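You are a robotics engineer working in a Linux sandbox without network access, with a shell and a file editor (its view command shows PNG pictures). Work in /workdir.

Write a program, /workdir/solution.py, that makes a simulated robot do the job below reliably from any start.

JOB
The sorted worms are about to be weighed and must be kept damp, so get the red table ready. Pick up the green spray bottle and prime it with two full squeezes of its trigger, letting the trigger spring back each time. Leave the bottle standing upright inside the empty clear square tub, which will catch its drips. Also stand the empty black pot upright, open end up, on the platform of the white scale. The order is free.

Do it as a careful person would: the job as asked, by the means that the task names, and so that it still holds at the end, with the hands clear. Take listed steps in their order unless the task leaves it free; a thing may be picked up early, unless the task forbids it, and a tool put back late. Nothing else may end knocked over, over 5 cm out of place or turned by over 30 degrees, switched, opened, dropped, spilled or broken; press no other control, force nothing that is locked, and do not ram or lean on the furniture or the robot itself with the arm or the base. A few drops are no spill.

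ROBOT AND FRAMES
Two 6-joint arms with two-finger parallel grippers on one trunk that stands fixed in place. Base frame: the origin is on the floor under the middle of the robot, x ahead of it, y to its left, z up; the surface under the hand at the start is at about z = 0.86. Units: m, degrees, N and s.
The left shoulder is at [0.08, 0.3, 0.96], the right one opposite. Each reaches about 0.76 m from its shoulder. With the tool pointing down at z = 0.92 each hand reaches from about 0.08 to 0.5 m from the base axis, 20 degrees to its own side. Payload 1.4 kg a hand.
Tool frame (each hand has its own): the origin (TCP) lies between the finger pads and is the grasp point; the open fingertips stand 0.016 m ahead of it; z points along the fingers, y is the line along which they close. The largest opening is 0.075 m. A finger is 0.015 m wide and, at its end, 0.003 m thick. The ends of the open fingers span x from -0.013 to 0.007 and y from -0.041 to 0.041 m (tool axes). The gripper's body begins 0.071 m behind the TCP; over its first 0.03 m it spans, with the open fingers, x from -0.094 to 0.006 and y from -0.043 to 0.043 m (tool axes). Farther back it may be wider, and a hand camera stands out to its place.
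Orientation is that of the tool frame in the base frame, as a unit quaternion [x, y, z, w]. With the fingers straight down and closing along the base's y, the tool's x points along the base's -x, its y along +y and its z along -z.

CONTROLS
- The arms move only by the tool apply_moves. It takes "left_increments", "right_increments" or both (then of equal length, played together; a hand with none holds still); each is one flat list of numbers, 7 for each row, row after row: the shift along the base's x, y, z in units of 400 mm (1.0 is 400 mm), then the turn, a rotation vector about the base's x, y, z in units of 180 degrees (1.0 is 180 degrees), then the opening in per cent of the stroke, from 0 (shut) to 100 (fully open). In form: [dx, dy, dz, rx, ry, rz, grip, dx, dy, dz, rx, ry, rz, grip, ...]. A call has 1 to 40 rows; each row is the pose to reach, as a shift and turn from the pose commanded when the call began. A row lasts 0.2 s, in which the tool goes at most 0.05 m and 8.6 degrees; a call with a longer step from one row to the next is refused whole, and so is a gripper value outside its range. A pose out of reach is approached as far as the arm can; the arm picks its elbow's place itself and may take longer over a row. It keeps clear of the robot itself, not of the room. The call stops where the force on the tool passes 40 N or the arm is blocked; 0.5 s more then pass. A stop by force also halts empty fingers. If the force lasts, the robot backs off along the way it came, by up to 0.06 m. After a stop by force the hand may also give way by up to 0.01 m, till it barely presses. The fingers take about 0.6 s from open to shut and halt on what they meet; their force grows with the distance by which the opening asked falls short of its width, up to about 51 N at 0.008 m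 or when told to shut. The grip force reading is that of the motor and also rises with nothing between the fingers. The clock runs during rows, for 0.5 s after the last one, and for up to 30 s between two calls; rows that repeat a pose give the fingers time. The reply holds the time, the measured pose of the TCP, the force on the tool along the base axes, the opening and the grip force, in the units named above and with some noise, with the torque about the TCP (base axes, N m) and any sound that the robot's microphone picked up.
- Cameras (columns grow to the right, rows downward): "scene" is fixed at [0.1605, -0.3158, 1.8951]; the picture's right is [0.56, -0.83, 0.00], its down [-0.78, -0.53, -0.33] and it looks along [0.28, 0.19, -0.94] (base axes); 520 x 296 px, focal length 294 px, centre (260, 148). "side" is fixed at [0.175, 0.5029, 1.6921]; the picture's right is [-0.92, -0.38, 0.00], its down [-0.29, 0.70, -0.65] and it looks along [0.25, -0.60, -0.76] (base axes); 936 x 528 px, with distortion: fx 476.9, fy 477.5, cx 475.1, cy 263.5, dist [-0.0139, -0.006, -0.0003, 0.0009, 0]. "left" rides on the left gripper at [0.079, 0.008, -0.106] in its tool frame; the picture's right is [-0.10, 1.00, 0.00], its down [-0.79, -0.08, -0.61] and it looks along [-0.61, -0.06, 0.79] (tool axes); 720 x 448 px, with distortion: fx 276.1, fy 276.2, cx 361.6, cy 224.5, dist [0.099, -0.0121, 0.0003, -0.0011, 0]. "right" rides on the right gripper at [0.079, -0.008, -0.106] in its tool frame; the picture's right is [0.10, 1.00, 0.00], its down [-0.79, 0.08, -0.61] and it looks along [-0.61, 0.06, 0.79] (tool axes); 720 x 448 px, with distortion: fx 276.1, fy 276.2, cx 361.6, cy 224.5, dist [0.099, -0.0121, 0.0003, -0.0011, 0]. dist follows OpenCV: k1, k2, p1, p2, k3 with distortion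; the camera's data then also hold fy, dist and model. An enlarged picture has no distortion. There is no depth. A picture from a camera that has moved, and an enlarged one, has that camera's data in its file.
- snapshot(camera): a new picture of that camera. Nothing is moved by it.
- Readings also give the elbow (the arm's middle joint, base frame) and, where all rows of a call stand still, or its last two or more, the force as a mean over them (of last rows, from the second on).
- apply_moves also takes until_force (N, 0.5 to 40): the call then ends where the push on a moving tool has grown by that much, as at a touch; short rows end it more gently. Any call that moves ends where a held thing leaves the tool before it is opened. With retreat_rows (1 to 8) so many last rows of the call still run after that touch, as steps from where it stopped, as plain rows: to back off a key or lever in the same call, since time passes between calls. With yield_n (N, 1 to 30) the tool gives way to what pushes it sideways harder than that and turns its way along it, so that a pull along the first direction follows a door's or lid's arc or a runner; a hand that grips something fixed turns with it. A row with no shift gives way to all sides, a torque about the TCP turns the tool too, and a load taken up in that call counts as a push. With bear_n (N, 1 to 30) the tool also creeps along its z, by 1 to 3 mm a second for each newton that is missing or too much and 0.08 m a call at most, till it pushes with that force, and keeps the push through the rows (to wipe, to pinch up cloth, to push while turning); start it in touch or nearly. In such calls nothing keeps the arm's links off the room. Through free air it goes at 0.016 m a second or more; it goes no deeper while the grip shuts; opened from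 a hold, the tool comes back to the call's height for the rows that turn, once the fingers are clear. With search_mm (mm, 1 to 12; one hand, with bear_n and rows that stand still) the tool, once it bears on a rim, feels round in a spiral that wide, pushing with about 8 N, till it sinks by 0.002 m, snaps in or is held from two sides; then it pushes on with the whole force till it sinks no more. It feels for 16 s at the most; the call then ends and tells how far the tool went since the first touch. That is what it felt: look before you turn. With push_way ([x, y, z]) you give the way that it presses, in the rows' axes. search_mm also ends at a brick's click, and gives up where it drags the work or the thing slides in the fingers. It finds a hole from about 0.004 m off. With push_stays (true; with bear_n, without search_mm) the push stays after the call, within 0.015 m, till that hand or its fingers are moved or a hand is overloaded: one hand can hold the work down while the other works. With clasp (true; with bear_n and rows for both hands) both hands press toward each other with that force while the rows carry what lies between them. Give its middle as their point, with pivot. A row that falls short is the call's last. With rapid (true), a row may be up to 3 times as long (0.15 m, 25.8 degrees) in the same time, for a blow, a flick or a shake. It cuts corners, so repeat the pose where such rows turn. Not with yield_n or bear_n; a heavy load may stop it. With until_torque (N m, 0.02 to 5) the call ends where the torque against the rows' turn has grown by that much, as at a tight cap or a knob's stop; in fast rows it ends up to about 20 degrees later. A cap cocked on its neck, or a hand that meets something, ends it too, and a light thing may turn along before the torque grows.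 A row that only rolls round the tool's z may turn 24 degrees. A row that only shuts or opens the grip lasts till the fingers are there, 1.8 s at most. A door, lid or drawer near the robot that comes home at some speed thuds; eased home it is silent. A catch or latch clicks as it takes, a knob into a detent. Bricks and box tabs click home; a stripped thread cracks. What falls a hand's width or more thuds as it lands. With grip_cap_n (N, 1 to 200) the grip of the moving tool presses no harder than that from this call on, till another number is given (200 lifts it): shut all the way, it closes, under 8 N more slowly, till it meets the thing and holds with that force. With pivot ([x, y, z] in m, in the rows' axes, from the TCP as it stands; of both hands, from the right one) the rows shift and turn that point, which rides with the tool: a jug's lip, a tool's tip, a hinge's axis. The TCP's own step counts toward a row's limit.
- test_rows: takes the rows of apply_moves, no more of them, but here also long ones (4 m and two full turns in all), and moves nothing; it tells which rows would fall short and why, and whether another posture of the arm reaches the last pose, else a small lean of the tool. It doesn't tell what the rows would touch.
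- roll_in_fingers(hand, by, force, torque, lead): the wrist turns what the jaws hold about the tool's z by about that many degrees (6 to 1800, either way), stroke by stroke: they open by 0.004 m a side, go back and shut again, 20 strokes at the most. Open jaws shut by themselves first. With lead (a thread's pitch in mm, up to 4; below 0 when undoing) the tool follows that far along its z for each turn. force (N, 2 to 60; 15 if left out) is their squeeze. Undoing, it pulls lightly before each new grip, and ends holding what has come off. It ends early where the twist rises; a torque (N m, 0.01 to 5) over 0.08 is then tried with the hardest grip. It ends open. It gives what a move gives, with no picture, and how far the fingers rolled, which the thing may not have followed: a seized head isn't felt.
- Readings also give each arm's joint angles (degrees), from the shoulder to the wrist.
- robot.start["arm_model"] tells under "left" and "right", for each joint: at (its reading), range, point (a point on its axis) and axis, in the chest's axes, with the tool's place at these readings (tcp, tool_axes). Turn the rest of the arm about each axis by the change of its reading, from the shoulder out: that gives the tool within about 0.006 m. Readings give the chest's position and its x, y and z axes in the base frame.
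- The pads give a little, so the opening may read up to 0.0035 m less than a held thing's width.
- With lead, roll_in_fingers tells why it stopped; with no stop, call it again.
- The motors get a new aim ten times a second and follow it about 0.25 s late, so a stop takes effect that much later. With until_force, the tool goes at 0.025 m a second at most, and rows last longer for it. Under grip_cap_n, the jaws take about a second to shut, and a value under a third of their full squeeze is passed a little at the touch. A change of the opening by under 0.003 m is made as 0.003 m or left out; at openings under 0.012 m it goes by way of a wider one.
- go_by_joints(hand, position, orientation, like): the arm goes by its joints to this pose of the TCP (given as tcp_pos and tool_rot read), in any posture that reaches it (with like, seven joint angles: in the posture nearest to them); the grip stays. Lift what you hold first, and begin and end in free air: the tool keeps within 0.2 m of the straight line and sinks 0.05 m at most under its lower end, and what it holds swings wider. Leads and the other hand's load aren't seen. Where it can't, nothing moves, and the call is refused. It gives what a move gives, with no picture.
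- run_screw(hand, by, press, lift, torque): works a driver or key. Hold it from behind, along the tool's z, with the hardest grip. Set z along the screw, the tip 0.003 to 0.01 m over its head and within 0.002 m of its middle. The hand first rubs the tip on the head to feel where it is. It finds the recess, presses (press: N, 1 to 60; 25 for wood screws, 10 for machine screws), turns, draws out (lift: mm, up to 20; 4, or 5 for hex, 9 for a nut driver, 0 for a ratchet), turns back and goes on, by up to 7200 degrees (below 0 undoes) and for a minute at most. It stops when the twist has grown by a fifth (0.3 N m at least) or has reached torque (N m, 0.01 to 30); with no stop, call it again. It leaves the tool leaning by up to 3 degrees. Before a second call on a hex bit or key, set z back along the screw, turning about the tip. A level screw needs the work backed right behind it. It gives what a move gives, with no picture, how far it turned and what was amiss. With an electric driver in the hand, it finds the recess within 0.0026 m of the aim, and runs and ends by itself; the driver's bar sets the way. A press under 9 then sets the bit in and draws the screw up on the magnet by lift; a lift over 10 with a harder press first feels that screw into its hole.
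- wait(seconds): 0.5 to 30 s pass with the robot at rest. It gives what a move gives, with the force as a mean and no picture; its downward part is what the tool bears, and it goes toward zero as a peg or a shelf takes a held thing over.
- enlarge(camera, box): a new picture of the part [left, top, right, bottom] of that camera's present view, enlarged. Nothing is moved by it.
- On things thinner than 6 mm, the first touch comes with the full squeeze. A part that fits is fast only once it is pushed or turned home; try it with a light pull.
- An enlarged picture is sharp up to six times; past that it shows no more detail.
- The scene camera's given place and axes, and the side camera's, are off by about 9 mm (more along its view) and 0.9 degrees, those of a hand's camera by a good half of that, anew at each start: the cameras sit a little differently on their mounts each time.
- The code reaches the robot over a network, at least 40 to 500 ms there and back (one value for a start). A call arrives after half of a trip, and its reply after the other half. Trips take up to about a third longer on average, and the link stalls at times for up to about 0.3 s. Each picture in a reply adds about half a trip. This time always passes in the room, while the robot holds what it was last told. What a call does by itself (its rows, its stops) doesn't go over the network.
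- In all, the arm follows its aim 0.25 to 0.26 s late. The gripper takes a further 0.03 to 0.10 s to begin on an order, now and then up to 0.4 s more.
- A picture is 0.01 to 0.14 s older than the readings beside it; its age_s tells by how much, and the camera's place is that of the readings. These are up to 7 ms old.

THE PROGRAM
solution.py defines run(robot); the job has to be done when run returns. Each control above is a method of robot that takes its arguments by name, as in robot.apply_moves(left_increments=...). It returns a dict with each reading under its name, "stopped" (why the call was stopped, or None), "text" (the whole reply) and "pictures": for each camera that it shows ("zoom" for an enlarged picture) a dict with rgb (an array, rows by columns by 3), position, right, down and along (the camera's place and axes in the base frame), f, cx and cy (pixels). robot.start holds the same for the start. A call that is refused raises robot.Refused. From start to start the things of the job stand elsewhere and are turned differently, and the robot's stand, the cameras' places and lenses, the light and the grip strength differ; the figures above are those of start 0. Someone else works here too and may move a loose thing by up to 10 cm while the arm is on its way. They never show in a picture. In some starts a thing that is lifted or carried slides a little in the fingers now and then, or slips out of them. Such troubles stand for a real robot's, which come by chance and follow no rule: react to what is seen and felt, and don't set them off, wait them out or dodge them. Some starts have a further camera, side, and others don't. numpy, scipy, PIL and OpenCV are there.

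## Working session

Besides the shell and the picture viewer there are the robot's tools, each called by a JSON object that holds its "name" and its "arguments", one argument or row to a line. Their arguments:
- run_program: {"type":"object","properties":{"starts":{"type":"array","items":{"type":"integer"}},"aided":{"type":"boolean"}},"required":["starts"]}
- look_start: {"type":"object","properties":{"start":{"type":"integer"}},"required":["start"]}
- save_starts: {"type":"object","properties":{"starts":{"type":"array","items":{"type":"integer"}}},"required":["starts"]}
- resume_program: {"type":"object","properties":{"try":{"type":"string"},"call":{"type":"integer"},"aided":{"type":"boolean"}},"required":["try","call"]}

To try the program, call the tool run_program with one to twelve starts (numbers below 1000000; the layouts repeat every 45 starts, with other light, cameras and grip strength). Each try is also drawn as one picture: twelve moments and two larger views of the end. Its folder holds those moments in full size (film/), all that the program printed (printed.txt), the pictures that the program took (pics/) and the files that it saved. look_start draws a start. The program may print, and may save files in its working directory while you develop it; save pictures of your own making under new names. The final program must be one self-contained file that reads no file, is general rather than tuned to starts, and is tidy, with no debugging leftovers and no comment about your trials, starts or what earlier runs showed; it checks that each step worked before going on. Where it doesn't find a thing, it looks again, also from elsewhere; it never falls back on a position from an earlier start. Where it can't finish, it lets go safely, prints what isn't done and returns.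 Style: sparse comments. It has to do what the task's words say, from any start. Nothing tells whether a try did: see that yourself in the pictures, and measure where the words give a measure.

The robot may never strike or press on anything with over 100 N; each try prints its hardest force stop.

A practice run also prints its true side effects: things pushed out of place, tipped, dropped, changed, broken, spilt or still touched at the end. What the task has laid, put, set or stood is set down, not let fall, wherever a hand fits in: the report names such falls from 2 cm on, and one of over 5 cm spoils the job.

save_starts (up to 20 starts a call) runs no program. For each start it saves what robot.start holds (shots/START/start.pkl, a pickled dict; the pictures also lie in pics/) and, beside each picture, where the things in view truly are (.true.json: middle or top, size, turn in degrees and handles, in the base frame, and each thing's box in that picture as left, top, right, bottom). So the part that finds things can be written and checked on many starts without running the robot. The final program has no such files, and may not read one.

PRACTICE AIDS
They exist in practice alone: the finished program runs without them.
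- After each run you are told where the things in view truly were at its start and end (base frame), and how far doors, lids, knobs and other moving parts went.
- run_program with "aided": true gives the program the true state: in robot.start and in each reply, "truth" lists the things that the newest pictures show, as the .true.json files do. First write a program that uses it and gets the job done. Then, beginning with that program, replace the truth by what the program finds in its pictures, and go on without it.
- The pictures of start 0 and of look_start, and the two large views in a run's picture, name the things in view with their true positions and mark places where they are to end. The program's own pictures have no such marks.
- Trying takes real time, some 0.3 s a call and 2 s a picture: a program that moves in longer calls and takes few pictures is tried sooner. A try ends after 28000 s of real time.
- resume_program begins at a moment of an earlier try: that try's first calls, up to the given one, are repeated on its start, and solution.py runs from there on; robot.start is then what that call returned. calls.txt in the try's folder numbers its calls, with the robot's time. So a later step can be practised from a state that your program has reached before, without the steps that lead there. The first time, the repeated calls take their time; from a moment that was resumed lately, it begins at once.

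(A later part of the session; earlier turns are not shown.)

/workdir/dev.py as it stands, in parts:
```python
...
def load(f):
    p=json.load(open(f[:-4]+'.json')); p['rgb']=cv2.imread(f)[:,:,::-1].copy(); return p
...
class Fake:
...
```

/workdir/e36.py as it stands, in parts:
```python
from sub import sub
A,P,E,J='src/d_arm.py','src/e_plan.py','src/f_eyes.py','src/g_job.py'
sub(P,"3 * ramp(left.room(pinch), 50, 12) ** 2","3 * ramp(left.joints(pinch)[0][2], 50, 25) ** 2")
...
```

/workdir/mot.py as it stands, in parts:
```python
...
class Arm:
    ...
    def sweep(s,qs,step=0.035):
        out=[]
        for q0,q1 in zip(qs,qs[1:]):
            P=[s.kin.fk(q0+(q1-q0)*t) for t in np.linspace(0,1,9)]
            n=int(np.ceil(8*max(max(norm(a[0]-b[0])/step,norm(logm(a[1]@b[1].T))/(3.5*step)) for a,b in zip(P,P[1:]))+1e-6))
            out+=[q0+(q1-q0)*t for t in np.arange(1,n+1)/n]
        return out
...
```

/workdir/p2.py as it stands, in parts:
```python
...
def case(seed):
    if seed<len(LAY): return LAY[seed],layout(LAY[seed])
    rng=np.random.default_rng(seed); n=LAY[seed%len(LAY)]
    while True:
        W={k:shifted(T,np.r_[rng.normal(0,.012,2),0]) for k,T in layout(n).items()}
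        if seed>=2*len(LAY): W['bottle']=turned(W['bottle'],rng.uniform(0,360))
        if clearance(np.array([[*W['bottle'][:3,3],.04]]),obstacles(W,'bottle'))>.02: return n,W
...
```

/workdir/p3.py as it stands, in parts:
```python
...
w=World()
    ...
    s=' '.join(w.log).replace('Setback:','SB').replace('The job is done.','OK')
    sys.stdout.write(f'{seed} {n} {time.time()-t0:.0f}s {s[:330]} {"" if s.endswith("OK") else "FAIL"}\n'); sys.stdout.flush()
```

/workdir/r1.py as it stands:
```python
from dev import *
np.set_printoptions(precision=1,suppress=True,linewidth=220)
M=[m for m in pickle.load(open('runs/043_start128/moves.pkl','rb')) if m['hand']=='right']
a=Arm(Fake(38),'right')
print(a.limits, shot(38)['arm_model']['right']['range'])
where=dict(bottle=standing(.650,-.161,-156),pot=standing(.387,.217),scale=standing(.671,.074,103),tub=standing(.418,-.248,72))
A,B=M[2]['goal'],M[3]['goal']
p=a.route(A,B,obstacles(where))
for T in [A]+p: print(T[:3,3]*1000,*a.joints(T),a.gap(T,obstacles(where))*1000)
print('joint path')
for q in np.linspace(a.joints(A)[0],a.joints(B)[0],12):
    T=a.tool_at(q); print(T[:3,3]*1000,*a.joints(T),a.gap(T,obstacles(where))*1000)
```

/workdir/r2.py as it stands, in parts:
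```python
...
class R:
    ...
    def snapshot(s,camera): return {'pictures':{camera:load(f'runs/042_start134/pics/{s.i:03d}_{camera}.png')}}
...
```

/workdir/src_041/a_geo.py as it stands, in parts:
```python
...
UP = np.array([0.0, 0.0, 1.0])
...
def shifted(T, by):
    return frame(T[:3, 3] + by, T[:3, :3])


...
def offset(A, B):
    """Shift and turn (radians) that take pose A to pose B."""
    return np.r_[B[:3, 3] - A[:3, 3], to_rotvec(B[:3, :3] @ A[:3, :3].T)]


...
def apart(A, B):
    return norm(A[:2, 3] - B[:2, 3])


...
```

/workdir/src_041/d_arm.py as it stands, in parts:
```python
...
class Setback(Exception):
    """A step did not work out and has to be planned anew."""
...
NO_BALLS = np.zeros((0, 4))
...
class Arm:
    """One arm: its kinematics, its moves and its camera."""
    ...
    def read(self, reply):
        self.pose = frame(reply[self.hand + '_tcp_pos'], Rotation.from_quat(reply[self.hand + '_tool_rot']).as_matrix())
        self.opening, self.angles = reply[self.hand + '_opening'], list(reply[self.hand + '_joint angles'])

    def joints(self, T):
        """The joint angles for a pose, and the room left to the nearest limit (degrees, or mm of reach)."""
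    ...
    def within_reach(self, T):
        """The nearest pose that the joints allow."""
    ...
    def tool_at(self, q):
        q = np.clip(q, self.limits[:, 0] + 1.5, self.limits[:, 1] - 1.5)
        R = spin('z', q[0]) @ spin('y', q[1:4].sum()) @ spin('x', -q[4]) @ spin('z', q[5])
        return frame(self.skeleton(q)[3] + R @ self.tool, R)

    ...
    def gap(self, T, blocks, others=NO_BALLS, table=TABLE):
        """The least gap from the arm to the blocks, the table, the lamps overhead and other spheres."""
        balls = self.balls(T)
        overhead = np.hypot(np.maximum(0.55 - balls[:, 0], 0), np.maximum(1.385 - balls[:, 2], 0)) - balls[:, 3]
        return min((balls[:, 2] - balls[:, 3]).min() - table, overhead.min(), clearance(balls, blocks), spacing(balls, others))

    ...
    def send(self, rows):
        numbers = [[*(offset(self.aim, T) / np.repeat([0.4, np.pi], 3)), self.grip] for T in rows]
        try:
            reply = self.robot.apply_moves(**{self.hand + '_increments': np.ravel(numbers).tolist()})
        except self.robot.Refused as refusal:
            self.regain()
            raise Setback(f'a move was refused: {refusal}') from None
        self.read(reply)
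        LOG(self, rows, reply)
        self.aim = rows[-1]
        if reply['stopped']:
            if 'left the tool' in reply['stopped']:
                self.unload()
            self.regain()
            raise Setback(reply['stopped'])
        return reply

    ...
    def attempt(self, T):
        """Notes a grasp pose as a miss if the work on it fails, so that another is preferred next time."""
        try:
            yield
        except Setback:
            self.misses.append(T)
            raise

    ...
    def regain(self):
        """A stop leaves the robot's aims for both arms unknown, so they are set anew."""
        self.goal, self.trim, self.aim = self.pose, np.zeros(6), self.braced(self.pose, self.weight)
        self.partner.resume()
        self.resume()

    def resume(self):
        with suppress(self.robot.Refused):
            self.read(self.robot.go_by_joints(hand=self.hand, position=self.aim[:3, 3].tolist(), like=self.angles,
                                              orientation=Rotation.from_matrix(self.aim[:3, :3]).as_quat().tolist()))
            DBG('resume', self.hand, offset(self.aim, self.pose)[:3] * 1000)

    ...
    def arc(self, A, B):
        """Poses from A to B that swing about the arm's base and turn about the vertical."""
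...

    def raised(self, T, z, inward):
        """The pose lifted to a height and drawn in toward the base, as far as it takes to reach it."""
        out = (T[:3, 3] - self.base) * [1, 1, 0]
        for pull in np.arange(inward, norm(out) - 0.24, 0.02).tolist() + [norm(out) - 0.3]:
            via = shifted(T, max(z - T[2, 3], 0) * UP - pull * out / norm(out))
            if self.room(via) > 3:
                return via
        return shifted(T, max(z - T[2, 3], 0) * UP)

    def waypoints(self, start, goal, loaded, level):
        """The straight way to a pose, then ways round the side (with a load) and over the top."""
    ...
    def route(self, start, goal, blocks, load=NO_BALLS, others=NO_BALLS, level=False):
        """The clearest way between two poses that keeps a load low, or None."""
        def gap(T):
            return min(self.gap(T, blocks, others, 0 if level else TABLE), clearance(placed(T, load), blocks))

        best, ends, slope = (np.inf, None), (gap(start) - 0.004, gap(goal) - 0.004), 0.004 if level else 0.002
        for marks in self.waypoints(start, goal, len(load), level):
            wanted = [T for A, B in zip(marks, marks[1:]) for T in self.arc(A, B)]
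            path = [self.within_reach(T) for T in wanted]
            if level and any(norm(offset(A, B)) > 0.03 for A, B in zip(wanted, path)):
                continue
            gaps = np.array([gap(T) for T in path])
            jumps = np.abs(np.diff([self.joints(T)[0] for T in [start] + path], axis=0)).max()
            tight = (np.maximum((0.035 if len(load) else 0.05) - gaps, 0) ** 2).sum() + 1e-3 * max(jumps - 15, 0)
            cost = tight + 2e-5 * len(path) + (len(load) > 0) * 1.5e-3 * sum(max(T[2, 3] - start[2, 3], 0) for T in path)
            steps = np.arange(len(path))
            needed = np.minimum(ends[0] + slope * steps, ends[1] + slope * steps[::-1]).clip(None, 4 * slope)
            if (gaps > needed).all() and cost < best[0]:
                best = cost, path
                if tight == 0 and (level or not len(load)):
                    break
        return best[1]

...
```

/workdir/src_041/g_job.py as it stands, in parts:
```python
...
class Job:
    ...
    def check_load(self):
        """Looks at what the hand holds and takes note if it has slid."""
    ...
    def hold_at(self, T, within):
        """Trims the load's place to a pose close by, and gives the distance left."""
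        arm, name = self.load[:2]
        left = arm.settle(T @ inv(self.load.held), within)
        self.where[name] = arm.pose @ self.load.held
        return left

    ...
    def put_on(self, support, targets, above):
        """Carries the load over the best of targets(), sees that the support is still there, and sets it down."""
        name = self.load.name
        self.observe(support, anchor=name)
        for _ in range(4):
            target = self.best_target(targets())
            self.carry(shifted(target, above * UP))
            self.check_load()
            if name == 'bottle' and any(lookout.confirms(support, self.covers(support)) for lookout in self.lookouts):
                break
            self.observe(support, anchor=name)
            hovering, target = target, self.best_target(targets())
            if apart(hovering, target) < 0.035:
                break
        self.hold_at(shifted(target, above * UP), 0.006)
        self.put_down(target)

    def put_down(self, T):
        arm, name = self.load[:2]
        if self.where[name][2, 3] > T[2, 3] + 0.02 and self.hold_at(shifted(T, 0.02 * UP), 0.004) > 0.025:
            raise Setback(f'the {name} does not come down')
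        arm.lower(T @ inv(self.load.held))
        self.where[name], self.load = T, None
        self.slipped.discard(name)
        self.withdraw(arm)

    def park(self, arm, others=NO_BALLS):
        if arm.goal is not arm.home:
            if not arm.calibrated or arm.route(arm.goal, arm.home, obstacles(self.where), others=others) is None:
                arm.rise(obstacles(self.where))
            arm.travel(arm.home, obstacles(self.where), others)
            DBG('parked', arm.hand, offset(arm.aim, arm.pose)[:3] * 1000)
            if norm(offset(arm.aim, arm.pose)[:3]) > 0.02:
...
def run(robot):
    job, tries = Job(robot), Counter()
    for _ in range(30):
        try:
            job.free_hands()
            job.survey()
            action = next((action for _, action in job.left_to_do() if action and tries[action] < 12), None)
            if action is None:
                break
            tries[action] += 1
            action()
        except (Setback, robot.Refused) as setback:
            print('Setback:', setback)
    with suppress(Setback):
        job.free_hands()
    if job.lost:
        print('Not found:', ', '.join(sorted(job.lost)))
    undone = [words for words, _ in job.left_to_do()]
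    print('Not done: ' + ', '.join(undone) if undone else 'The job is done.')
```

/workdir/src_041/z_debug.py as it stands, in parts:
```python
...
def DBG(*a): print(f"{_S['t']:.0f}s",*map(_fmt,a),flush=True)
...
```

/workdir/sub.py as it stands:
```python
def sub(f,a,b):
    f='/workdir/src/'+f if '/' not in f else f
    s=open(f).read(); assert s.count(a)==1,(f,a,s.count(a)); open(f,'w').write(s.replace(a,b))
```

View /workdir/view/m.jpg

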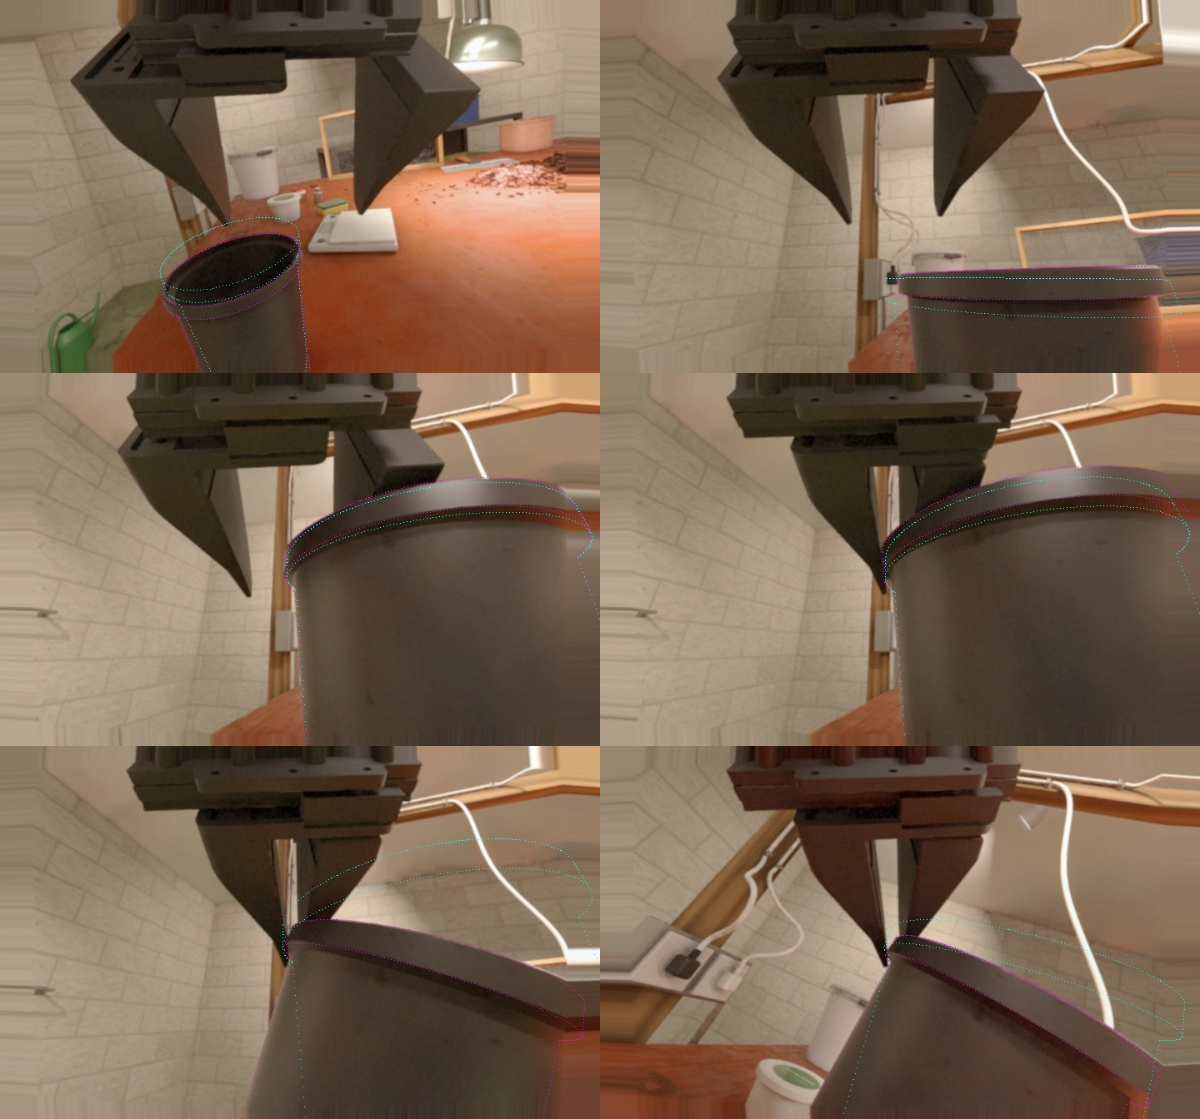

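```bash
cd /workdir && python3 - <<'E'
import glob,re,numpy as np
rows=[]
for f in sorted(glob.glob('runs/0[34][0-9]_*/log.txt')):
    if f[5:8] in('039','040') or f[5:8]<'031': continue
    name=None;k=0
    for l in open(f):
        m=re.match(r'\d+s take (\w+) (\w+) (.*)',l)
        if m: name=m.group(1); g=m.group(2)[0]+' '+m.group(3); k=0
        m=re.match(r'\d+s load (\S+) \[(.*?)\] \[(.*?)\]',l)
        if m:
            s=np.array(m.group(2).split(),float); r=np.array(m.group(3).split(),float); rows.append((name,f[5:-8],g,k,float(m.group(1)),s,r)); k+=1
for name in('pot','bottle'):
    R=[r for r in rows if r[0]==name]
    a=np.array([np.linalg.norm(r[6][:2]) for r in R]); print(name,len(R),len({r[1] for r in R}),np.percentile(a,[50,75,90,95,99]).round(1))
    for r in R:
        if np.linalg.norm(r[6][:2])>(7 if name=='pot' else 10) or np.linalg.norm(r[5])>9: print('  ',*r[1:])
E
```

```text
pot 293 86 [ 2.   5.8 13.6 15.8 20.1]
   031_start10 l z0.148 a0 p45 1 0.0059 [ 0.2  1.3 -0. ] [-14.1  -1.9   0.5]
   031_start16 l z0.148 a0 p45 1 0.0076 [-0.1  1.3 -0.3] [-9.7 -0.1  1.1]
   031_start20 l z0.146 a0 p32 1 0.0081 [-0.8  1.9 -5.4] [-8.9  3.3 -1.1]
   031_start24 l z0.146 a0 p32 2 0.007 [-0.8 -3.7 -1.8] [-18.    3.6   0.3]
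   031_start37 l z0.146 a0 p16 1 0.009 [-1.7 -1.1 -4.6] [-12.   -7.3   4.7]
   032_start15 l z0.148 a0 p45 1 0.0062 [-0.1 -0.6  0.5] [ 9.   0.3 -1. ]
   032_start29 l z0.148 a0 p45 1 0.0078 [ 0.7  1.  -0.2] [-8.6  1.   1. ]
   032_start32 l z0.146 a0 p16 1 0.009 [ 1.3  1.6 -1.7] [-7.3 -7.1 -8.9]
   032_start32 r z0.146 a15 p16 0 0.002 [  0.1   5.1 -13.2] [-1.7 10.   0.7]
   032_start33 l z0.144 a0 p22 0 0.0104 [1.2 4.  8.2] [ 0.1 -3.2 -1.5]
   032_start33 l z0.144 a0 p22 1 0.0083 [-0.7  2.1 -6.4] [-13.4  -4.2  -3. ]
   032_start36 l z0.146 a0 p32 2 0.0059 [-0.5  6.2 -1.1] [-10.9   4.9   1.2]
   032_start41 l z0.148 a0 p45 2 0.0079 [-1.5  1.5  0.1] [-14.3  -3.7  -1.7]
   032_start43 l z0.146 a0 p16 1 0.0079 [3.  3.2 0.1] [-17.7 -12.7 -12.4]
   032_start58 l z0.148 a0 p45 1 0.0074 [ 0.7  1.2 -0.4] [-11.2  -0.4   0. ]
   032_start60 l z0.146 a0 p32 1 0.0083 [ 3.4 -0.2  0.2] [-11.6  -7.3 -10.6]
   033_start0 l z0.148 a0 p45 1 0.0059 [-0.9  1.5 -0.3] [-16.9   1.   -0.3]
   033_start14 l z0.146 a0 p32 1 0.0069 [-0.2  1.2 -1.1] [-14.8  -1.1   0.2]
   033_start21 r z0.144 a0 p22 1 0.008 [ 0.3 -1.3 -6.1] [-14.6  -1.6  -2.2]
   033_start21 l z0.146 a0 p16 1 0.0086 [ -1.9  -1.9 -13.4] [-16.1  -2.8   4.5]
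   033_start27 l z0.148 a0 p45 2 0.0057 [-0.8  1.9 -0.5] [-17.    3.8   1.5]
   033_start32 l z0.146 a0 p16 1 0.0086 [ 1.6  2.2 -1.9] [-6.4 -5.6 -8. ]
   033_start42 l z0.146 a0 p16 1 0.0068 [ 1.4  0.9 -2.8] [ -9.2 -10.2  -6.2]
   033_start44 l z0.146 a0 p16 1 0.0076 [2.3 1.6 1.5] [-15.8 -10.5  -6.7]
   033_start44 l z0.146 a0 p16 2 0.006 [ 0.6  2.8 -3.2] [-7.6  1.  -1. ]
   033_start47 l z0.146 a0 p32 1 0.006 [-0.5  2.8  0.1] [-14.1  -1.9  -0.2]
   033_start77 l z0.146 a0 p16 1 0.0091 [2.4 3.  2.8] [-4.1 -6.9 -5.5]
   033_start92 l z0.146 a0 p32 1 0.0066 [ 0.3  1.3 -0.7] [-15.1  -1.    3.9]
   034_start46 l z0.144 a0 p22 1 0.008 [ 1.5  3.8 -2.7] [-19.7  -6.6  -3. ]
   034_start47 l z0.148 a0 p45 1 0.0062 [1.3 0.6 0.6] [-9.4  0.6  1.9]
   034_start49 l z0.146 a0 p16 1 0.0084 [ 1.8 -1.8 -0.5] [ 5.5 -7.6  4.1]
   034_start51 l z0.146 a0 p16 0 0.0091 [-1.4  3.3 -8.6] [-6.9  0.2 10.8]
   034_start51 l z0.146 a0 p16 2 0.0086 [ 5.  -1.5  7.8] [  6.3  -4.6 -12.8]
   034_start51 l z0.146 a0 p16 3 0.0086 [2.7 4.7 7.5] [-1.4 -7.2 -3.5]
   034_start51 l z0.146 a0 p16 0 0.0088 [-4.3  2.  -3.2] [-7.6 -2.9 10.8]
   034_start51 l z0.146 a0 p16 1 0.0073 [ 2.2 -2.2 -7.6] [-7.7  2.1 -6.2]
   034_start53 l z0.146 a0 p32 1 0.0074 [0.  0.6 0.5] [-10.1  -1.5  -0.9]
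   034_start55 l z0.148 a0 p45 1 0.0059 [ 0.8  0.9 -0.2] [-7.5  0.3  1.1]
   034_start56 l z0.148 a0 p45 1 0.0059 [0.8 0.6 0.9] [-12.2  -0.2   2. ]
   034_start57 l z0.144 a0 p22 0 0.0092 [-4.  -0.9 -9.4] [-5.   2.  13.5]
   034_start79 l z0.144 a-15 p22 2 0.0019 [  0.7  -3.8 -14.1] [-8.7  3.5  3.4]
   035_start33 l z0.144 a0 p22 2 0.0068 [ 0.  -0.2 -6.7] [-8.3 -2.5 -2.2]
   035_start46 l z0.144 a0 p22 1 0.009 [-3.6 -0.9 -9. ] [-11.9  -1.2  12.3]
   035_start55 l z0.148 a0 p45 1 0.0059 [-1.2  0.9 -0. ] [-8.4  0.2 -0.5]
   035_start79 l z0.146 a45 p16 1 0.0062 [ 3.9 -0.6  0.2] [13.   1.5  6.1]
   036_start0 l z0.148 a0 p45 1 0.0059 [ 0.2  1.9 -0.2] [-16.6   0.5  -0.5]
   036_start1 l z0.144 a0 p22 1 0.0078 [-1.5  3.8 -2.8] [-11.7  -2.3   3. ]
   036_start4 l z0.144 a0 p22 0 0.0086 [-4.4 -3.1 -8.9] [-4.4  0.5 13.7]
   036_start4 l z0.144 a0 p22 1 0.0064 [1.4 4.7 4.4] [-18.7  -7.3  -6.1]
   036_start6 l z0.146 a0 p16 0 0.0086 [-1.7  2.9 -8.5] [-5.6 -0.5  7.9]
   038_start114 l z0.146 a0 p32 1 0.0063 [ 1.1  0.7 -0.2] [-15.4   1.   -2. ]
   038_start115 l z0.144 a0 p22 1 0.0086 [1.1 1.4 8.7] [ 3.  -6.6 -1.9]
   038_start116 l z0.146 a15 p32 1 0.0068 [-0.6  0.8 -0.5] [-15.4  -3.    2.9]
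   038_start118 l z0.144 a0 p22 0 0.0089 [-3.5  1.3 -8.8] [-2.5  2.6 11.1]
   038_start118 l z0.146 a0 p16 1 0.0063 [ 1.6 -1.4  1.9] [12.4 -9.2  6.2]
   038_start118 l z0.146 a0 p16 1 0.0086 [ 2.7 -2.2 -0.8] [ 7.4 -5.3  7.9]
   038_start119 l z0.148 a0 p45 1 0.0061 [0.5 0.7 0.6] [-8.2 -0.4  0.3]
   038_start122 l z0.146 a0 p16 1 0.0064 [ 1.1 -2.5 -1.8] [15.1 -9.5  4.5]
   038_start123 l z0.144 a0 p22 1 0.0079 [3.3 4.5 4.6] [-16.3  -9.7  -9.8]
   038_start124 l z0.146 a0 p16 1 0.0082 [ 1.4  0.  -0.4] [ 7.6 -3.1  0.8]
   038_start124 l z0.146 a0 p16 2 0.0074 [ 1.  -0.6  0. ] [ 6.9 -1.2  2.6]
   041_start106 l z0.148 a0 p45 1 0.0074 [0.7 0.4 1. ] [-16.3  -0.8   1.9]
   041_start107 r z0.148 a0 p45 1 0.0056 [0.3 0.3 0.9] [-15.1  -1.    1.7]
   041_start110 l z0.146 a0 p32 1 0.0055 [-0.2  1.1  0.8] [-16.   -1.6   0.2]
   041_start110 l z0.146 a0 p32 2 0.0043 [-0.9  2.4 -9.4] [ 6.7 -7.4  1.4]
   041_start14 l z0.146 a0 p32 1 0.0056 [3.6 5.2 3.2] [-15.   -1.8 -10.9]
   043_start127 l z0.144 a30 p22 1 0.006 [ 2.6 -1.6 -1.8] [21.4 -1.5  5.4]
   043_start128 l z0.146 a0 p32 1 0.0058 [0.5 1.3 0.8] [-16.9  -1.5   0.8]
   043_start134 l z0.146 a-15 p16 0 0.0101 [-5.1  0.5 -8.8] [-4.3 -1.5 17.6]
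bottle 614 86 [0.9 1.8 2.9 3.6 6.1]
   032_start36 r z0.205 a0 p6 4 0.0238 [ 0.5  0.2 -9.7] [ 0.3 -1.1  0.2]
   033_start44 r z0.205 a0 p15 1 0.0237 [-0.  -0.  -9.3] [ 1.9 -0.8 -1.2]
   036_start1 r z0.205 a0 p15 4 0.0238 [ -0.1  -0.1 -11.5] [ 0.6 -1.1  0.1]
   038_start122 r z0.205 a0 p15 2 0.0238 [ -3.3  -1.3 -19.2] [ 5.8  2.1 -0.5]
   038_start124 r z0.205 a0 p6 1 0.0238 [  3.2  -0.8 -16.5] [ 7.6 -1.9 -0.5]
   043_start127 r z0.205 a0 p15 4 0.0237 [ -0.9   1.  -11. ] [ 1.7 -2.5  0.7]
```

```bash
cd /workdir && python3 - <<'E'
import glob,re,numpy as np
for f in sorted(glob.glob('runs/0[34][0-9]_*/log.txt')):
    if f[5:8] not in('035','038','041','043','034'): continue
    name=None;L=[];out=[];sw=np.zeros(3)
    for l in open(f):
        m=re.match(r'\d+s take (\w+) (\w+) (.*)',l)
        if m: name=m.group(1); g=m.group(2)[0]+' '+m.group(3)[7:]; L=[]; sw=np.zeros(3)
        m=re.match(r'\d+s load (\S+) \[(.*?)\] \[(.*?)\]',l)
        if m: sw+=np.array(m.group(3).split(),float)
        m=re.match(r'\d+s lower (\S+) \[(.*?)\] \[(.*?)\]',l)
        if m: L.append((float(m.group(1)),np.array(m.group(2).split(),float),np.array(m.group(3).split(),float)))
        if 'let go' in l and name=='pot' and L:
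            print(f[5:-8].ljust(13),g.ljust(11),f'sw{np.linalg.norm(sw[:2]):3.0f}',' '.join(f'{d:.0f}:{p[2]:.0f}' for d,p,r in L).ljust(44),L[-1][1][:2].round(0),L[-1][2].round(0)); L=[]
E
```

```text
034_start46   l a0 p22    sw 22 -6:2 -14:1                                   [ 2. -1.] [-0. -2. -0.]
034_start47   l a0 p45    sw 12 -6:6 -14:6                                   [ 4. -0.] [-1. -3.  0.]
034_start48   l a0 p32    sw  3 -6:2 -14:2                                   [ 2. -1.] [-1. -2. -0.]
034_start49   l a0 p22    sw  8 -6:5 -14:5                                   [ 1. -3.] [-1. -2. -0.]
034_start49   l a0 p16    sw  9 -6:2 -14:2                                   [-0. -0.] [-1. -1.  0.]
034_start51   l a0 p16    sw 12 -6:16                                        [ 5. -2.] [-1. -3. -0.]
034_start51   l a0 p16    sw 17 -6:-6 -14:-6 -22:-7                          [0. 0.] [-0. -2. -0.]
034_start53   l a0 p32    sw 15 -6:5 -14:4                                   [ 2. -0.] [-1. -2. -0.]
034_start54   l a0 p45    sw  9 -6:-1 -14:-1 -22:-1                          [4. 2.] [ 1. -3.  0.]
034_start55   l a0 p45    sw 17 -6:3 -14:3                                   [0. 2.] [-0. -2.  0.]
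034_start56   l a0 p45    sw 14 -6:1 -14:1                                   [1. 1.] [-0. -1.  0.]
034_start57   l a0 p22    sw 12 -6:-5 -14:-5 -22:-4                          [0. 1.] [-0. -1.  0.]
034_start79   l a-15 p22  sw  6 -6:2 -14:1                                   [2. 1.] [-0. -2. -0.]
034_start85   l a0 p32    sw  1 -6:2 -14:1                                   [ 2. -1.] [-0. -2.  0.]
035_start15   l a0 p32    sw 13 -6:10                                        [1. 1.] [-0. -2.  0.]
035_start21   r a0 p22    sw  6 -6:10                                        [ 2. -0.] [ 1. -2.  0.]
035_start33   l a0 p22    sw 11 -6:6 -14:5                                   [ 3. -2.] [-1. -2. -0.]
035_start46   l a0 p22    sw  7 -6:-9 -14:-10 -22:-11 -30:-12                [ 4. -2.] [-1. -2.  0.]
035_start51   l a0 p16    sw  6 -6:-6 -14:-5 -22:-6                          [0. 1.] [-0. -2. -0.]
035_start55   l a0 p45    sw 11 -6:6 -14:5                                   [4. 2.] [-0. -3.  0.]
035_start79   l a45 p16   sw 19 -6:9                                         [ 2. -1.] [-1. -2.  0.]
035_start91   l a0 p22    sw  4 -6:-6 -14:-7 -22:-8                          [ 5. -2.] [-1. -2. -0.]
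038_start113  l a0 p22    sw  1 -6:6 -14:6                                   [ 0. -0.] [-1. -1.  0.]
038_start114  l a0 p32    sw 18 -6:2 -14:2                                   [1. 2.] [-1. -2.  0.]
038_start115  l a0 p22    sw  8 -6:7 -14:6                                   [ 2. -1.] [-1. -2.  0.]
038_start116  l a15 p32   sw 18 -6:2 -14:2                                   [ 2. -1.] [-1. -1. -0.]
038_start117  l a0 p45    sw  6 -6:5 -14:5                                   [-0.  3.] [-1. -2. -0.]
038_start118  l a0 p22    sw  5 -6:-8 -14:-8 -22:-8 -30:-8                   [ 2. -1.] [-1. -2. -0.]
038_start118  l a0 p16    sw 20 -6:-3 -14:-4 -22:-5                          [ 1. -3.] [-1. -2.  0.]
038_start118  l a0 p22    sw  7 -6:-0 -14:-0 -22:-1                          [ 2. -1.] [-1. -2. -0.]
038_start118  l a0 p16    sw 10 -6:4 -14:3                                   [-0. -1.] [-1. -1.  0.]
038_start119  l a0 p45    sw 10 -6:2 -14:2                                   [-1.  2.] [ 0. -1. -0.]
038_start120  l a0 p45    sw  7 -6:4 -14:4                                   [0. 2.] [-1. -2. -0.]
038_start121  l a0 p45    sw  3 -6:3 -14:3                                   [1. 2.] [-0. -2. -0.]
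038_start122  l a0 p16    sw 19 -6:10                                        [0. 0.] [-1. -2.  0.]
038_start123  l a0 p22    sw 19 -6:3 -14:3                                   [ 2. -1.] [-0. -2.  0.]
038_start124  l a0 p16    sw 15 -6:7 -14:6                                   [ 1. -0.] [-1. -2. -0.]
041_start106  l a0 p45    sw 19 -6:4 -14:4                                   [2. 0.] [-1. -1.  0.]
041_start107  r a0 p45    sw 18 -6:-2 -14:-2 -22:-2                          [4. 4.] [ 1. -3.  0.]
041_start110  l a0 p32    sw 13 -6:4 -14:3                                   [ 1. -1.] [-1. -2. -0.]
041_start116  l a0 p22    sw  7 -6:5 -14:4                                   [ 4. -2.] [-1. -2. -0.]
041_start118  l a0 p22    sw  5 -6:-5 -14:-5 -22:-5                          [1. 1.] [-1. -2. -0.]
041_start122  l a0 p16    sw  5 -6:10                                        [ 1. -0.] [-1. -2.  0.]
041_start14   l a0 p32    sw 17 -6:10                                        [1. 2.] [-0. -2. -0.]
041_start9    l a0 p45    sw  6 -6:-0 -14:-0 -22:-0                          [4. 2.] [ 0. -3.  0.]
043_start127  l a30 p22   sw 21 -6:6 -14:5                                   [ 1. -0.] [-1. -2.  0.]
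043_start128  l a0 p32    sw 18 -6:2 -14:1                                   [ 4. -2.] [-1. -2.  0.]
043_start134  l a-15 p16  sw  9 -6:-7 -14:-12 -22:-13 -30:-13                [ 1. -0.] [-0. -2. -0.]
043_start137  l a0 p32    sw  2 -6:1 -14:1                                   [ 1. -0.] [-1. -1.  0.]
```

```bash
cd /workdir && cat > peek.py <<'E'
def run(robot):
    r=robot.snapshot(camera='side')
    for t in r.get('truth') or []:
        if t['name']=='black pot': print({k:t.get(k) for k in('centre','tilt','foot_top_z','yaw')})
    s=robot.start
    print({k:s.get(k) for k in('time','left_tcp_pos','left_tool_rot','left_opening','left_ft_force','left_joint angles')})
    p=r['pictures']['side']
    import numpy as np
    d=np.array([.775,.1,.98])-p['position']; z=d@p['along']; u,v=p['cx']+p['f']*(d@p['right'])/z,p['cy']+p['f']*(d@p['down'])/z
    robot.enlarge(camera='side',box=[int(u-130),int(v-90),int(u+130),int(v+90)])
    robot.snapshot(camera='left')
E
cp peek.py solution.py
```

```text
(no output)
```

{"name": "resume_program", "arguments": {
  "try": "042_start134",
  "call": 215,
  "aided": true
}}

```text
start 134: the program ran to its end; ended at 403 s after 3 calls; force stops 0; side effects: black pot is still touched; picture: runs/045_start134/film.png
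truly, at the start (base frame, m): water mister middle [0.671, -0.084, 0.972], turned 109.0 degrees; water mister trigger middle [0.681, -0.113, 1.04], turned to -0.0 degrees (shut 0.0, open 20.0); weigh tub top [0.481, -0.261, 0.864], turned 132.0 degrees; black pot middle [0.451, 0.362, 0.936], turned 146.0 degrees; scale platform top [0.772, 0.118, 0.889], turned 155.0 degrees; clear weighing tub middle [0.481, -0.261, 0.899], turned 132.0 degrees; tare key middle [0.737, 0.236, 0.882], slid to -0.0 (shut 0.0, open 0.002); scale middle [0.782, 0.139, 0.875], turned 155.0 degrees
truly, at the end (base frame, m): water mister middle [0.481, -0.264, 0.976], turned -139.0 degrees; water mister trigger middle [0.504, -0.244, 1.044], turned to -0.0 degrees (shut 0.0, open 20.0); weigh tub top [0.481, -0.261, 0.864], turned 132.0 degrees; black pot middle [0.77, 0.087, 1.013], turned 158.0 degrees; scale platform top [0.772, 0.118, 0.889], turned 155.0 degrees; tare key middle [0.737, 0.236, 0.882], slid to -0.0 (shut 0.0, open 0.002); scale middle [0.782, 0.139, 0.875], turned 155.0 degrees; scale power key middle [0.884, 0.167, 0.882], slid to -0.0 (shut 0.0, open 0.002); sponge middle [1.0, 0.14, 0.876]; bait cup lid middle [1.03, 0.3, 0.933], turned -90.0 degrees; bait cup middle [1.03, 0.3, 0.897], turned -90.0 degrees; small lamp lead middle [0.943, 0.527, 1.16]; 500 g check weight middle [1.13, 0.16, 0.894], turned -90.0 degrees; small lamp plug middle [0.95, 0.546, 1.017], turned 0.0 degrees
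truly, parts that move: water mister trigger turns from 0 (shut) to 20 (open) degrees: -0 at the start, -0 to 20 on the way, -0 at the end; tare key slides from 0 (shut) to 2 (open) mm: -0 at the start, -0 to -0 on the way, -0 at the end; scale power key slides from 0 (shut) to 2 (open) mm: -0 at the start, -0 to -0 on the way, -0 at the end; small lamp turns from -30 (shut) to 30 (open) degrees: 0 at the start, 0 to 0 on the way, 0 at the end
{'centre': [0.77, 0.087, 1.013], 'tilt': 23, 'foot_top_z': [0.907, 1.119], 'yaw': 158.0}
{'time': 400.9, 'left_tcp_pos': [0.7414, 0.1663, 1.047], 'left_tool_rot': [-0.354, 0.739, -0.18, 0.545], 'left_opening': 0.0058, 'left_ft_force': [9.0, -1.5, 1.7], 'left_joint angles': [12.9, 52.3, 0.0, 42.5, 16.4, 109.0, 51.1]}
```

{"name": "resume_program", "arguments": {
  "try": "042_start134",
  "call": 222,
  "aided": true
}}

```text
start 134: the program ran to its end; ended at 416 s after 3 calls; force stops 0; side effects: black pot is still touched; picture: runs/046_start134/film.png
truly, at the start (base frame, m): water mister middle [0.671, -0.084, 0.972], turned 109.0 degrees; water mister trigger middle [0.681, -0.113, 1.04], turned to -0.0 degrees (shut 0.0, open 20.0); weigh tub top [0.481, -0.261, 0.864], turned 132.0 degrees; black pot middle [0.451, 0.362, 0.936], turned 146.0 degrees; scale platform top [0.772, 0.118, 0.889], turned 155.0 degrees; clear weighing tub middle [0.481, -0.261, 0.899], turned 132.0 degrees; tare key middle [0.737, 0.236, 0.882], slid to -0.0 (shut 0.0, open 0.002); scale middle [0.782, 0.139, 0.875], turned 155.0 degrees
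truly, at the end (base frame, m): water mister middle [0.481, -0.264, 0.976], turned -139.0 degrees; water mister trigger middle [0.504, -0.244, 1.044], turned to -0.0 degrees (shut 0.0, open 20.0); weigh tub top [0.481, -0.261, 0.864], turned 132.0 degrees; black pot middle [0.775, 0.085, 0.98], turned 158.0 degrees; scale middle [0.782, 0.139, 0.875], turned 155.0 degrees; tare key middle [0.737, 0.236, 0.882], slid to -0.0 (shut 0.0, open 0.002); scale power key middle [0.884, 0.167, 0.882], slid to -0.0 (shut 0.0, open 0.002); sponge middle [1.0, 0.14, 0.876]; bait cup lid middle [1.03, 0.3, 0.933], turned -90.0 degrees; bait cup middle [1.03, 0.3, 0.897], turned -90.0 degrees; 500 g check weight middle [1.13, 0.16, 0.894], turned -90.0 degrees; small lamp plug middle [0.95, 0.546, 1.017], turned 0.0 degrees; small lamp lead middle [0.943, 0.527, 1.16]
truly, parts that move: water mister trigger turns from 0 (shut) to 20 (open) degrees: -0 at the start, -0 to -0 on the way, -0 at the end; tare key slides from 0 (shut) to 2 (open) mm: -0 at the start, -0 to -0 on the way, -0 at the end; scale power key slides from 0 (shut) to 2 (open) mm: -0 at the start, -0 to -0 on the way, -0 at the end
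{'centre': [0.775, 0.085, 0.98], 'tilt': 25, 'foot_top_z': [0.872, 1.088], 'yaw': 158.0}
{'time': 414.0, 'left_tcp_pos': [0.7442, 0.1643, 1.0089], 'left_tool_rot': [-0.357, 0.723, -0.195, 0.559], 'left_opening': 0.0058, 'left_ft_force': [0.5, 0.8, -0.6], 'left_joint angles': [13.0, 50.6, 0.0, 56.8, 1.0, 109.1, 51.7]}
```

```bash
cd /workdir && cp final_042.py solution.py; python3 - <<'E'
import cv2,glob,numpy as np
ims=[]
for r in('045','046'):
    fs=sorted(glob.glob(f'runs/{r}_start134/pics/*.png')); print(fs)
    row=[]
    for k in('zoom','left'):
        im=cv2.imread([f for f in fs if k in f][-1])
        if k=='left': im=im[::-1,::-1]
        row.append(cv2.resize((255*(im/255)**.7).astype(np.uint8),(640,420)))
    ims.append(np.hstack(row))
cv2.imwrite('view/m.jpg',np.vstack(ims))
E
```

```text
['runs/045_start134/pics/252_side.png', 'runs/045_start134/pics/253_zoom.png', 'runs/045_start134/pics/254_left.png']
['runs/046_start134/pics/261_side.png', 'runs/046_start134/pics/262_zoom.png', 'runs/046_start134/pics/263_left.png']
```

View /workdir/view/m.jpg

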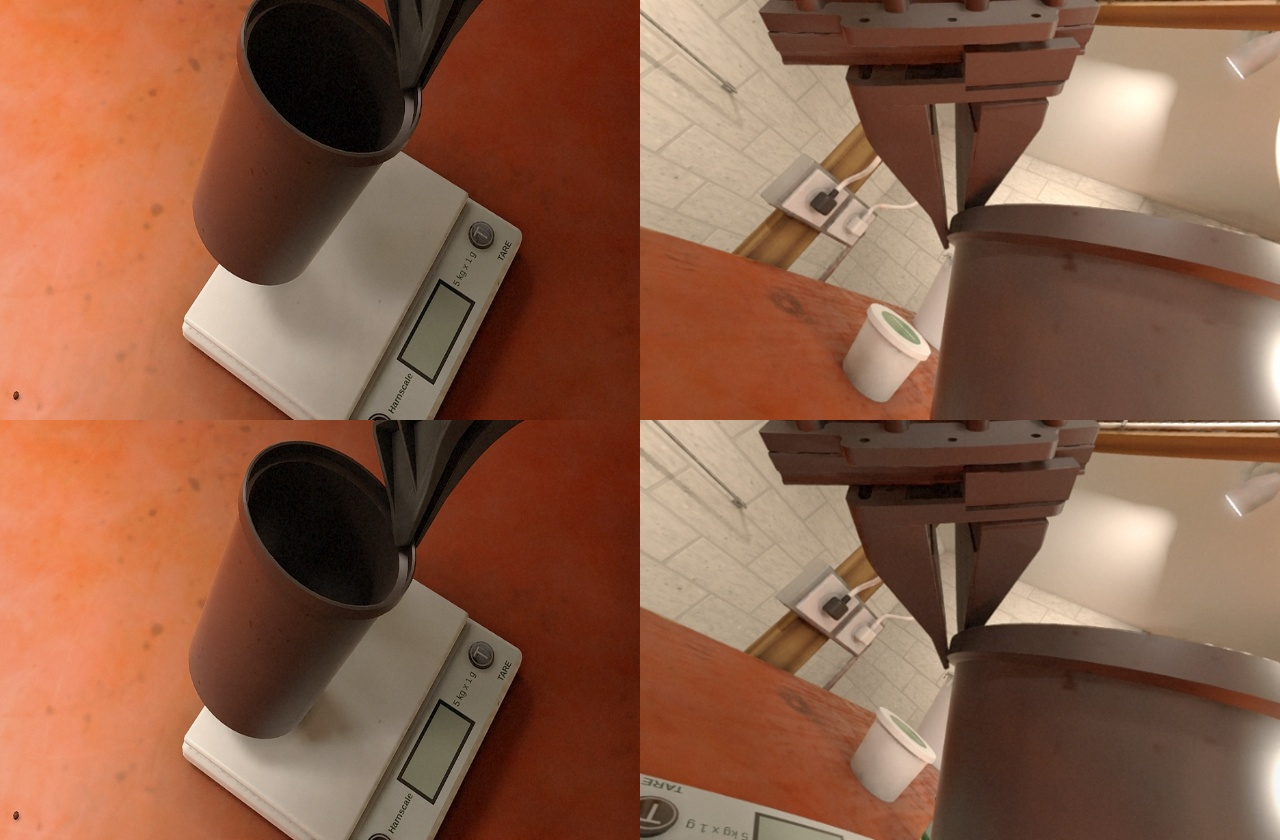

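```bash
cd /workdir && python3 - <<'E'
import pickle,numpy as np,glob
np.set_printoptions(precision=0,suppress=True,linewidth=220)
n=0;D=[]
for f in sorted(glob.glob('runs/0[34][0-9]_*/moves.pkl')):
    if f[5:8]<'033': continue
    n+=1; out=[]
    for m in pickle.load(open(f,'rb')):
        d=np.linalg.norm(m['pose'][:3,3]-m['goal'][:3,3])
        if not m['load'] and m['n']<40:
            D.append(d)
            if d>.028: out.append(f"{m['t']:.0f}s{m['hand'][0]} {d*1000:.0f}mm e{m['aim'][2]:.0f}/{m['read'][2]:.0f}")
    if out: print(f[5:-10],len(out),out[:5])
print(n,np.percentile(D,[50,90,99,99.5])*1000)
E
```

```text
034_start46 100 ['155sl 49mm e10/11', '186sr 52mm e63/60', '192sr 49mm e93/101', '200sr 44mm e40/46', '204sr 43mm e52/51']
040_start12 1 ['190sl 42mm e38/48']
043_start128 39 ['55sr 84mm e63/5', '57sr 85mm e64/0', '59sr 85mm e64/5', '60sr 84mm e63/5', '63sr 118mm e57/9']
76 [  3.   9.  55. 105.]
```

```bash
cd /workdir && python3 - <<'E'
from sub import sub
f='src/d_arm.py'
sub(f,"""            self.regain()
            raise Setback(reply['stopped'])
        return reply
""","""            self.regain()
            raise Setback(reply['stopped'])
        if not len(self.load) and norm(offset(self.aim, self.pose)[:3]) > 0.05:
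            self.regain()
            raise Setback(f'the {self.hand} arm did not follow')
        return reply
""")
sub(f,"""    def resume(self):
        with suppress(self.robot.Refused):
            self.read(self.robot.go_by_joints(hand=self.hand, position=self.aim[:3, 3].tolist(), like=self.angles,
""","""    def resume(self):
        elbow_up = np.add(self.angles, [0, 0, 0, 30, 0, 0, 0]).tolist()
        with suppress(self.robot.Refused):
            self.read(self.robot.go_by_joints(hand=self.hand, position=self.aim[:3, 3].tolist(), like=elbow_up,
""")
sub(f,"""    def raised(self, T, z, inward):""","""    def sweep(self, A, B):
        \"\"\"Poses from A to B between which the joints turn evenly.\"\"\"
        ends = [self.joints(self.within_reach(T))[0] for T in (A, B)]
        count = int(norm((ends[1] - ends[0]) / [2.5, 2.5, 3.5, 5, 6, 6])) + 1
        return [self.tool_at(q) for q in np.linspace(*ends, count + 1)[1:]]

    def raised(self, T, z, inward):""")
sub(f,"""        for marks in self.waypoints(start, goal, len(load), level):
            wanted = [T for A, B in zip(marks, marks[1:]) for T in self.arc(A, B)]
""","""        legs = [self.arc] if len(load) else [self.arc, self.sweep]
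        for marks, leg in itertools.product(self.waypoints(start, goal, len(load), level), legs):
            wanted = [T for A, B in zip(marks, marks[1:]) for T in leg(A, B)]
""")
sub(f,"""            gaps = np.array([gap(T) for T in path])
            jumps = np.abs(np.diff([self.joints(T)[0] for T in [start] + path], axis=0)).max()
            tight = (np.maximum((0.035 if len(load) else 0.05) - gaps, 0) ** 2).sum() + 1e-3 * max(jumps - 15, 0)
""","""            gaps, q = np.array([gap(T) for T in path]), np.array([self.joints(T)[0] for T in [start] + path])
            jumps, stretch = np.abs(np.diff(q, axis=0)).max(), np.maximum(min(q[0, 2], q[-1, 2], 20) - q[:, 2], 0).sum()
            tight = (np.maximum((0.035 if len(load) else 0.05) - gaps, 0) ** 2).sum() + 1e-3 * max(jumps - 15, 0)
            tight += 0 if len(load) else 2e-5 * stretch
""")
f='src/g_job.py'
sub(f,"""        self.hold_at(shifted(target, above * UP), 0.006)
        self.put_down(target)

    def put_down(self, T):
        arm, name = self.load[:2]
        if self.where[name][2, 3] > T[2, 3] + 0.02 and self.hold_at(shifted(T, 0.02 * UP), 0.004) > 0.025:
            raise Setback(f'the {name} does not come down')
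""","""        self.hold_at(shifted(target, above * UP), 0.006)
        for _ in range(3):
            self.bring_low(target)
            self.check_load()
            DBG('low', apart(self.where[name], target))
            if apart(self.where[name], target) < 0.012:
                break
        self.put_down(target)

    def bring_low(self, T):
        if self.hold_at(shifted(T, 0.02 * UP), 0.004) > 0.025:
            raise Setback(f'the {self.load.name} does not come down')

    def put_down(self, T):
        arm, name = self.load[:2]
        if self.where[name][2, 3] > T[2, 3] + 0.024:
            self.bring_low(T)
""")
E
python3 r1.py | head -24
cat > p4.py <<'E'
# route statistics on the stand-in
import p3
from p3 import *
_tr=Arm.travel
def travel(self,goal,blocks,others=NO_BALLS,weight=None,level=False):
    if not len(self.load):
        t0=time.time(); used=[]; _s=Arm.sweep
        Arm.sweep=lambda s,A,B:(used.extend(_s(s,A,B)),used[-len(_s(s,A,B)):])[1]
        path=self.route(self.goal,goal,blocks,self.load,others,level); Arm.sweep=_s
        if path:
            q=np.array([self.joints(T)[0] for T in [self.goal]+path]); sw=any(np.allclose(path[0],U) for U in used)
            print('R',sys._getframe(1).f_code.co_name,int(sw),len(path),round(np.maximum(min(q[0,2],q[-1,2],20)-q[:,2],0).sum()),round(abs(np.diff(q,axis=0)).max()),round(1000*min(self.gap(T,blocks,others) for T in path)),round(time.time()-t0,2),file=open('/tmp/routes.txt','a'))
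    _tr(self,goal,blocks,others,weight,level)
Arm.travel=travel
import builtins; print=builtins.print
for seed in eval(sys.argv[1]):
    n,w.W=case(seed); w.rng=np.random.default_rng(seed); w.held=None; w.log=[]; w.rows=0
    w.err={h:np.r_[w.rng.normal(0,.003,2),w.rng.normal(.008,.009),np.radians(w.rng.normal(0,2,3))] for h in('left','right')}
    t0=time.time(); run(Fake(n))
    s=' '.join(w.log).replace('Setback:','SB').replace('The job is done.','OK')
    sys.stdout.write(f'{seed} {n} {time.time()-t0:.0f}s {s[:330]} {"" if s.endswith("OK") else "FAIL"}\n'); sys.stdout.flush()
E
rm -f /tmp/routes.txt; time ./par.sh p4.py 0 42; grep -c OK /tmp/par.txt; grep 'FAIL\|SB\|rror' /tmp/par.txt | cut -c1-260
```

```text
[[-140.   140. ]
 [ -88.   118. ]
 [   0.   161.3]
 [ -74.3  101.7]
 [ -88.    88. ]
 [-118.   118. ]] [[-148.0, 173.0], [-88.0, 118.0], [0.0, 0.0], [2.0, 175.0], [-88.0, 88.0], [2.0, 178.0], [-118.0, 118.0]]
[ 511.   -51.8 1041.7] [ 40.2  41.4  29.3  83.  -49.   56.8] 16.720312450226427 94.67620622647233
[ 520.7  -49.6 1039.9] [ 40.1  41.7  30.5  78.9 -50.3  54.5] 18.21891198315423 94.52403966833167
[ 529.9  -47.8 1038.4] [ 40.   41.9  31.8  74.9 -51.7  52.3] 19.780612978055277 94.37112923266744
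[ 538.7  -46.4 1037. ] [ 39.9  42.2  33.1  70.8 -53.   50. ] 21.40521708365567 94.2174778046897
[ 547.   -45.3 1035.8] [ 39.8  42.4  34.4  66.8 -54.3  47.8] 23.092517954584668 94.06308828359022
[ 554.8  -44.5 1034.7] [ 39.7  42.7  35.7  62.7 -55.6  45.5] 24.84230127693149 92.97003261818587
[ 562.1  -44.1 1033.8] [ 39.6  42.9  37.   58.6 -56.9  43.3] 26.654344794773078 89.4706632112297
[ 568.8  -44.1 1033. ] [ 39.5  43.2  38.3  54.6 -58.2  41. ] 28.528418337668672 86.32666631782809
[ 575.   -44.4 1032.3] [ 39.4  43.4  39.6  50.5 -59.6  38.8] 28.44240938634549 83.46392748455634
[ 580.7  -45.  1031.6] [ 39.3  43.7  40.9  46.5 -60.9  36.5] 27.125361786434688 80.11787843300758
[ 585.8  -46.  1031. ] [ 39.2  43.9  42.2  42.4 -62.2  34.3] 25.80831418652386 76.75322216250711
[ 590.3  -47.3 1030.4] [ 39.1  44.2  43.4  38.3 -63.5  32. ] 24.491266586613044 73.59277411471331
[ 594.3  -48.9 1029.7] [ 39.   44.4  44.7  34.3 -64.8  29.8] 23.1742189867022 70.58556433595177
[ 597.7  -50.8 1029. ] [ 38.9  44.7  46.   30.2 -66.1  27.5] 21.857171386791407 67.68750513408679
[ 600.6  -53.1 1028.3] [ 38.8  44.9  47.3  26.2 -67.5  25.3] 20.54012378688057 64.8629762499605
[ 602.8  -55.6 1027.5] [ 38.7  45.2  48.6  22.1 -68.8  23. ] 19.223076186969763 62.08619912592303
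[ 604.5  -58.4 1026.5] [ 38.6  45.4  49.9  18.1 -70.1  20.8] 17.906028587058927 59.34246517730628
[ 605.7  -61.4 1025.5] [ 38.5  45.7  51.2  14.  -71.4  18.5] 16.588980987148148 56.62930441084571
42
real	7m14.095s
user	14m16.940s
sys	0m0.180s
```

```bash
cd /workdir && python3 - <<'E'
import numpy as np,collections
R=[l.split()[1:] for l in open('/tmp/routes.txt')]
by=collections.defaultdict(list)
for r in R: by[r[0]].append(list(map(float,r[1:])))
for k,v in by.items():
    v=np.array(v); print(k,len(v),'sweeps',v[:,0].sum(),'stretch>10:',(v[:,2]>10).sum(),'max',v[:,2].max(),'jump>15',(v[:,3]>15).sum(),'gap min',np.percentile(v[:,4],[0,5,50]),'sweep gap',np.percentile(v[v[:,0]>0,4],[0,5,50]) if v[:,0].any() else '','t',np.percentile(v[:,5],[50,100]))
print([r for r in R if float(r[3])>10])
E
grep -o '![-0-9]*mm:[a-z_]*' /tmp/par.txt | sort | uniq -c
```

```text
park 258 sweeps 4.0 stretch>10: 0 max 0.0 jump>15 0 gap min [18.   34.85 53.  ] sweep gap [37.   37.15 40.  ] t [0.21 0.95]
first_look 132 sweeps 5.0 stretch>10: 0 max 0.0 jump>15 0 gap min [49.  52.  73.5] sweep gap [52.  52.8 57. ] t [0.03 0.75]
approach 126 sweeps 13.0 stretch>10: 0 max 6.0 jump>15 0 gap min [ 3.  18.5 33. ] sweep gap [ 9.  13.2 40. ] t [0.39 0.9 ]
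prime 42 sweeps 9.0 stretch>10: 0 max 0.0 jump>15 0 gap min [42. 44. 54.] sweep gap [44. 44. 47.] t [0.375 0.8  ]
[]
      1 !3mm:travel
```

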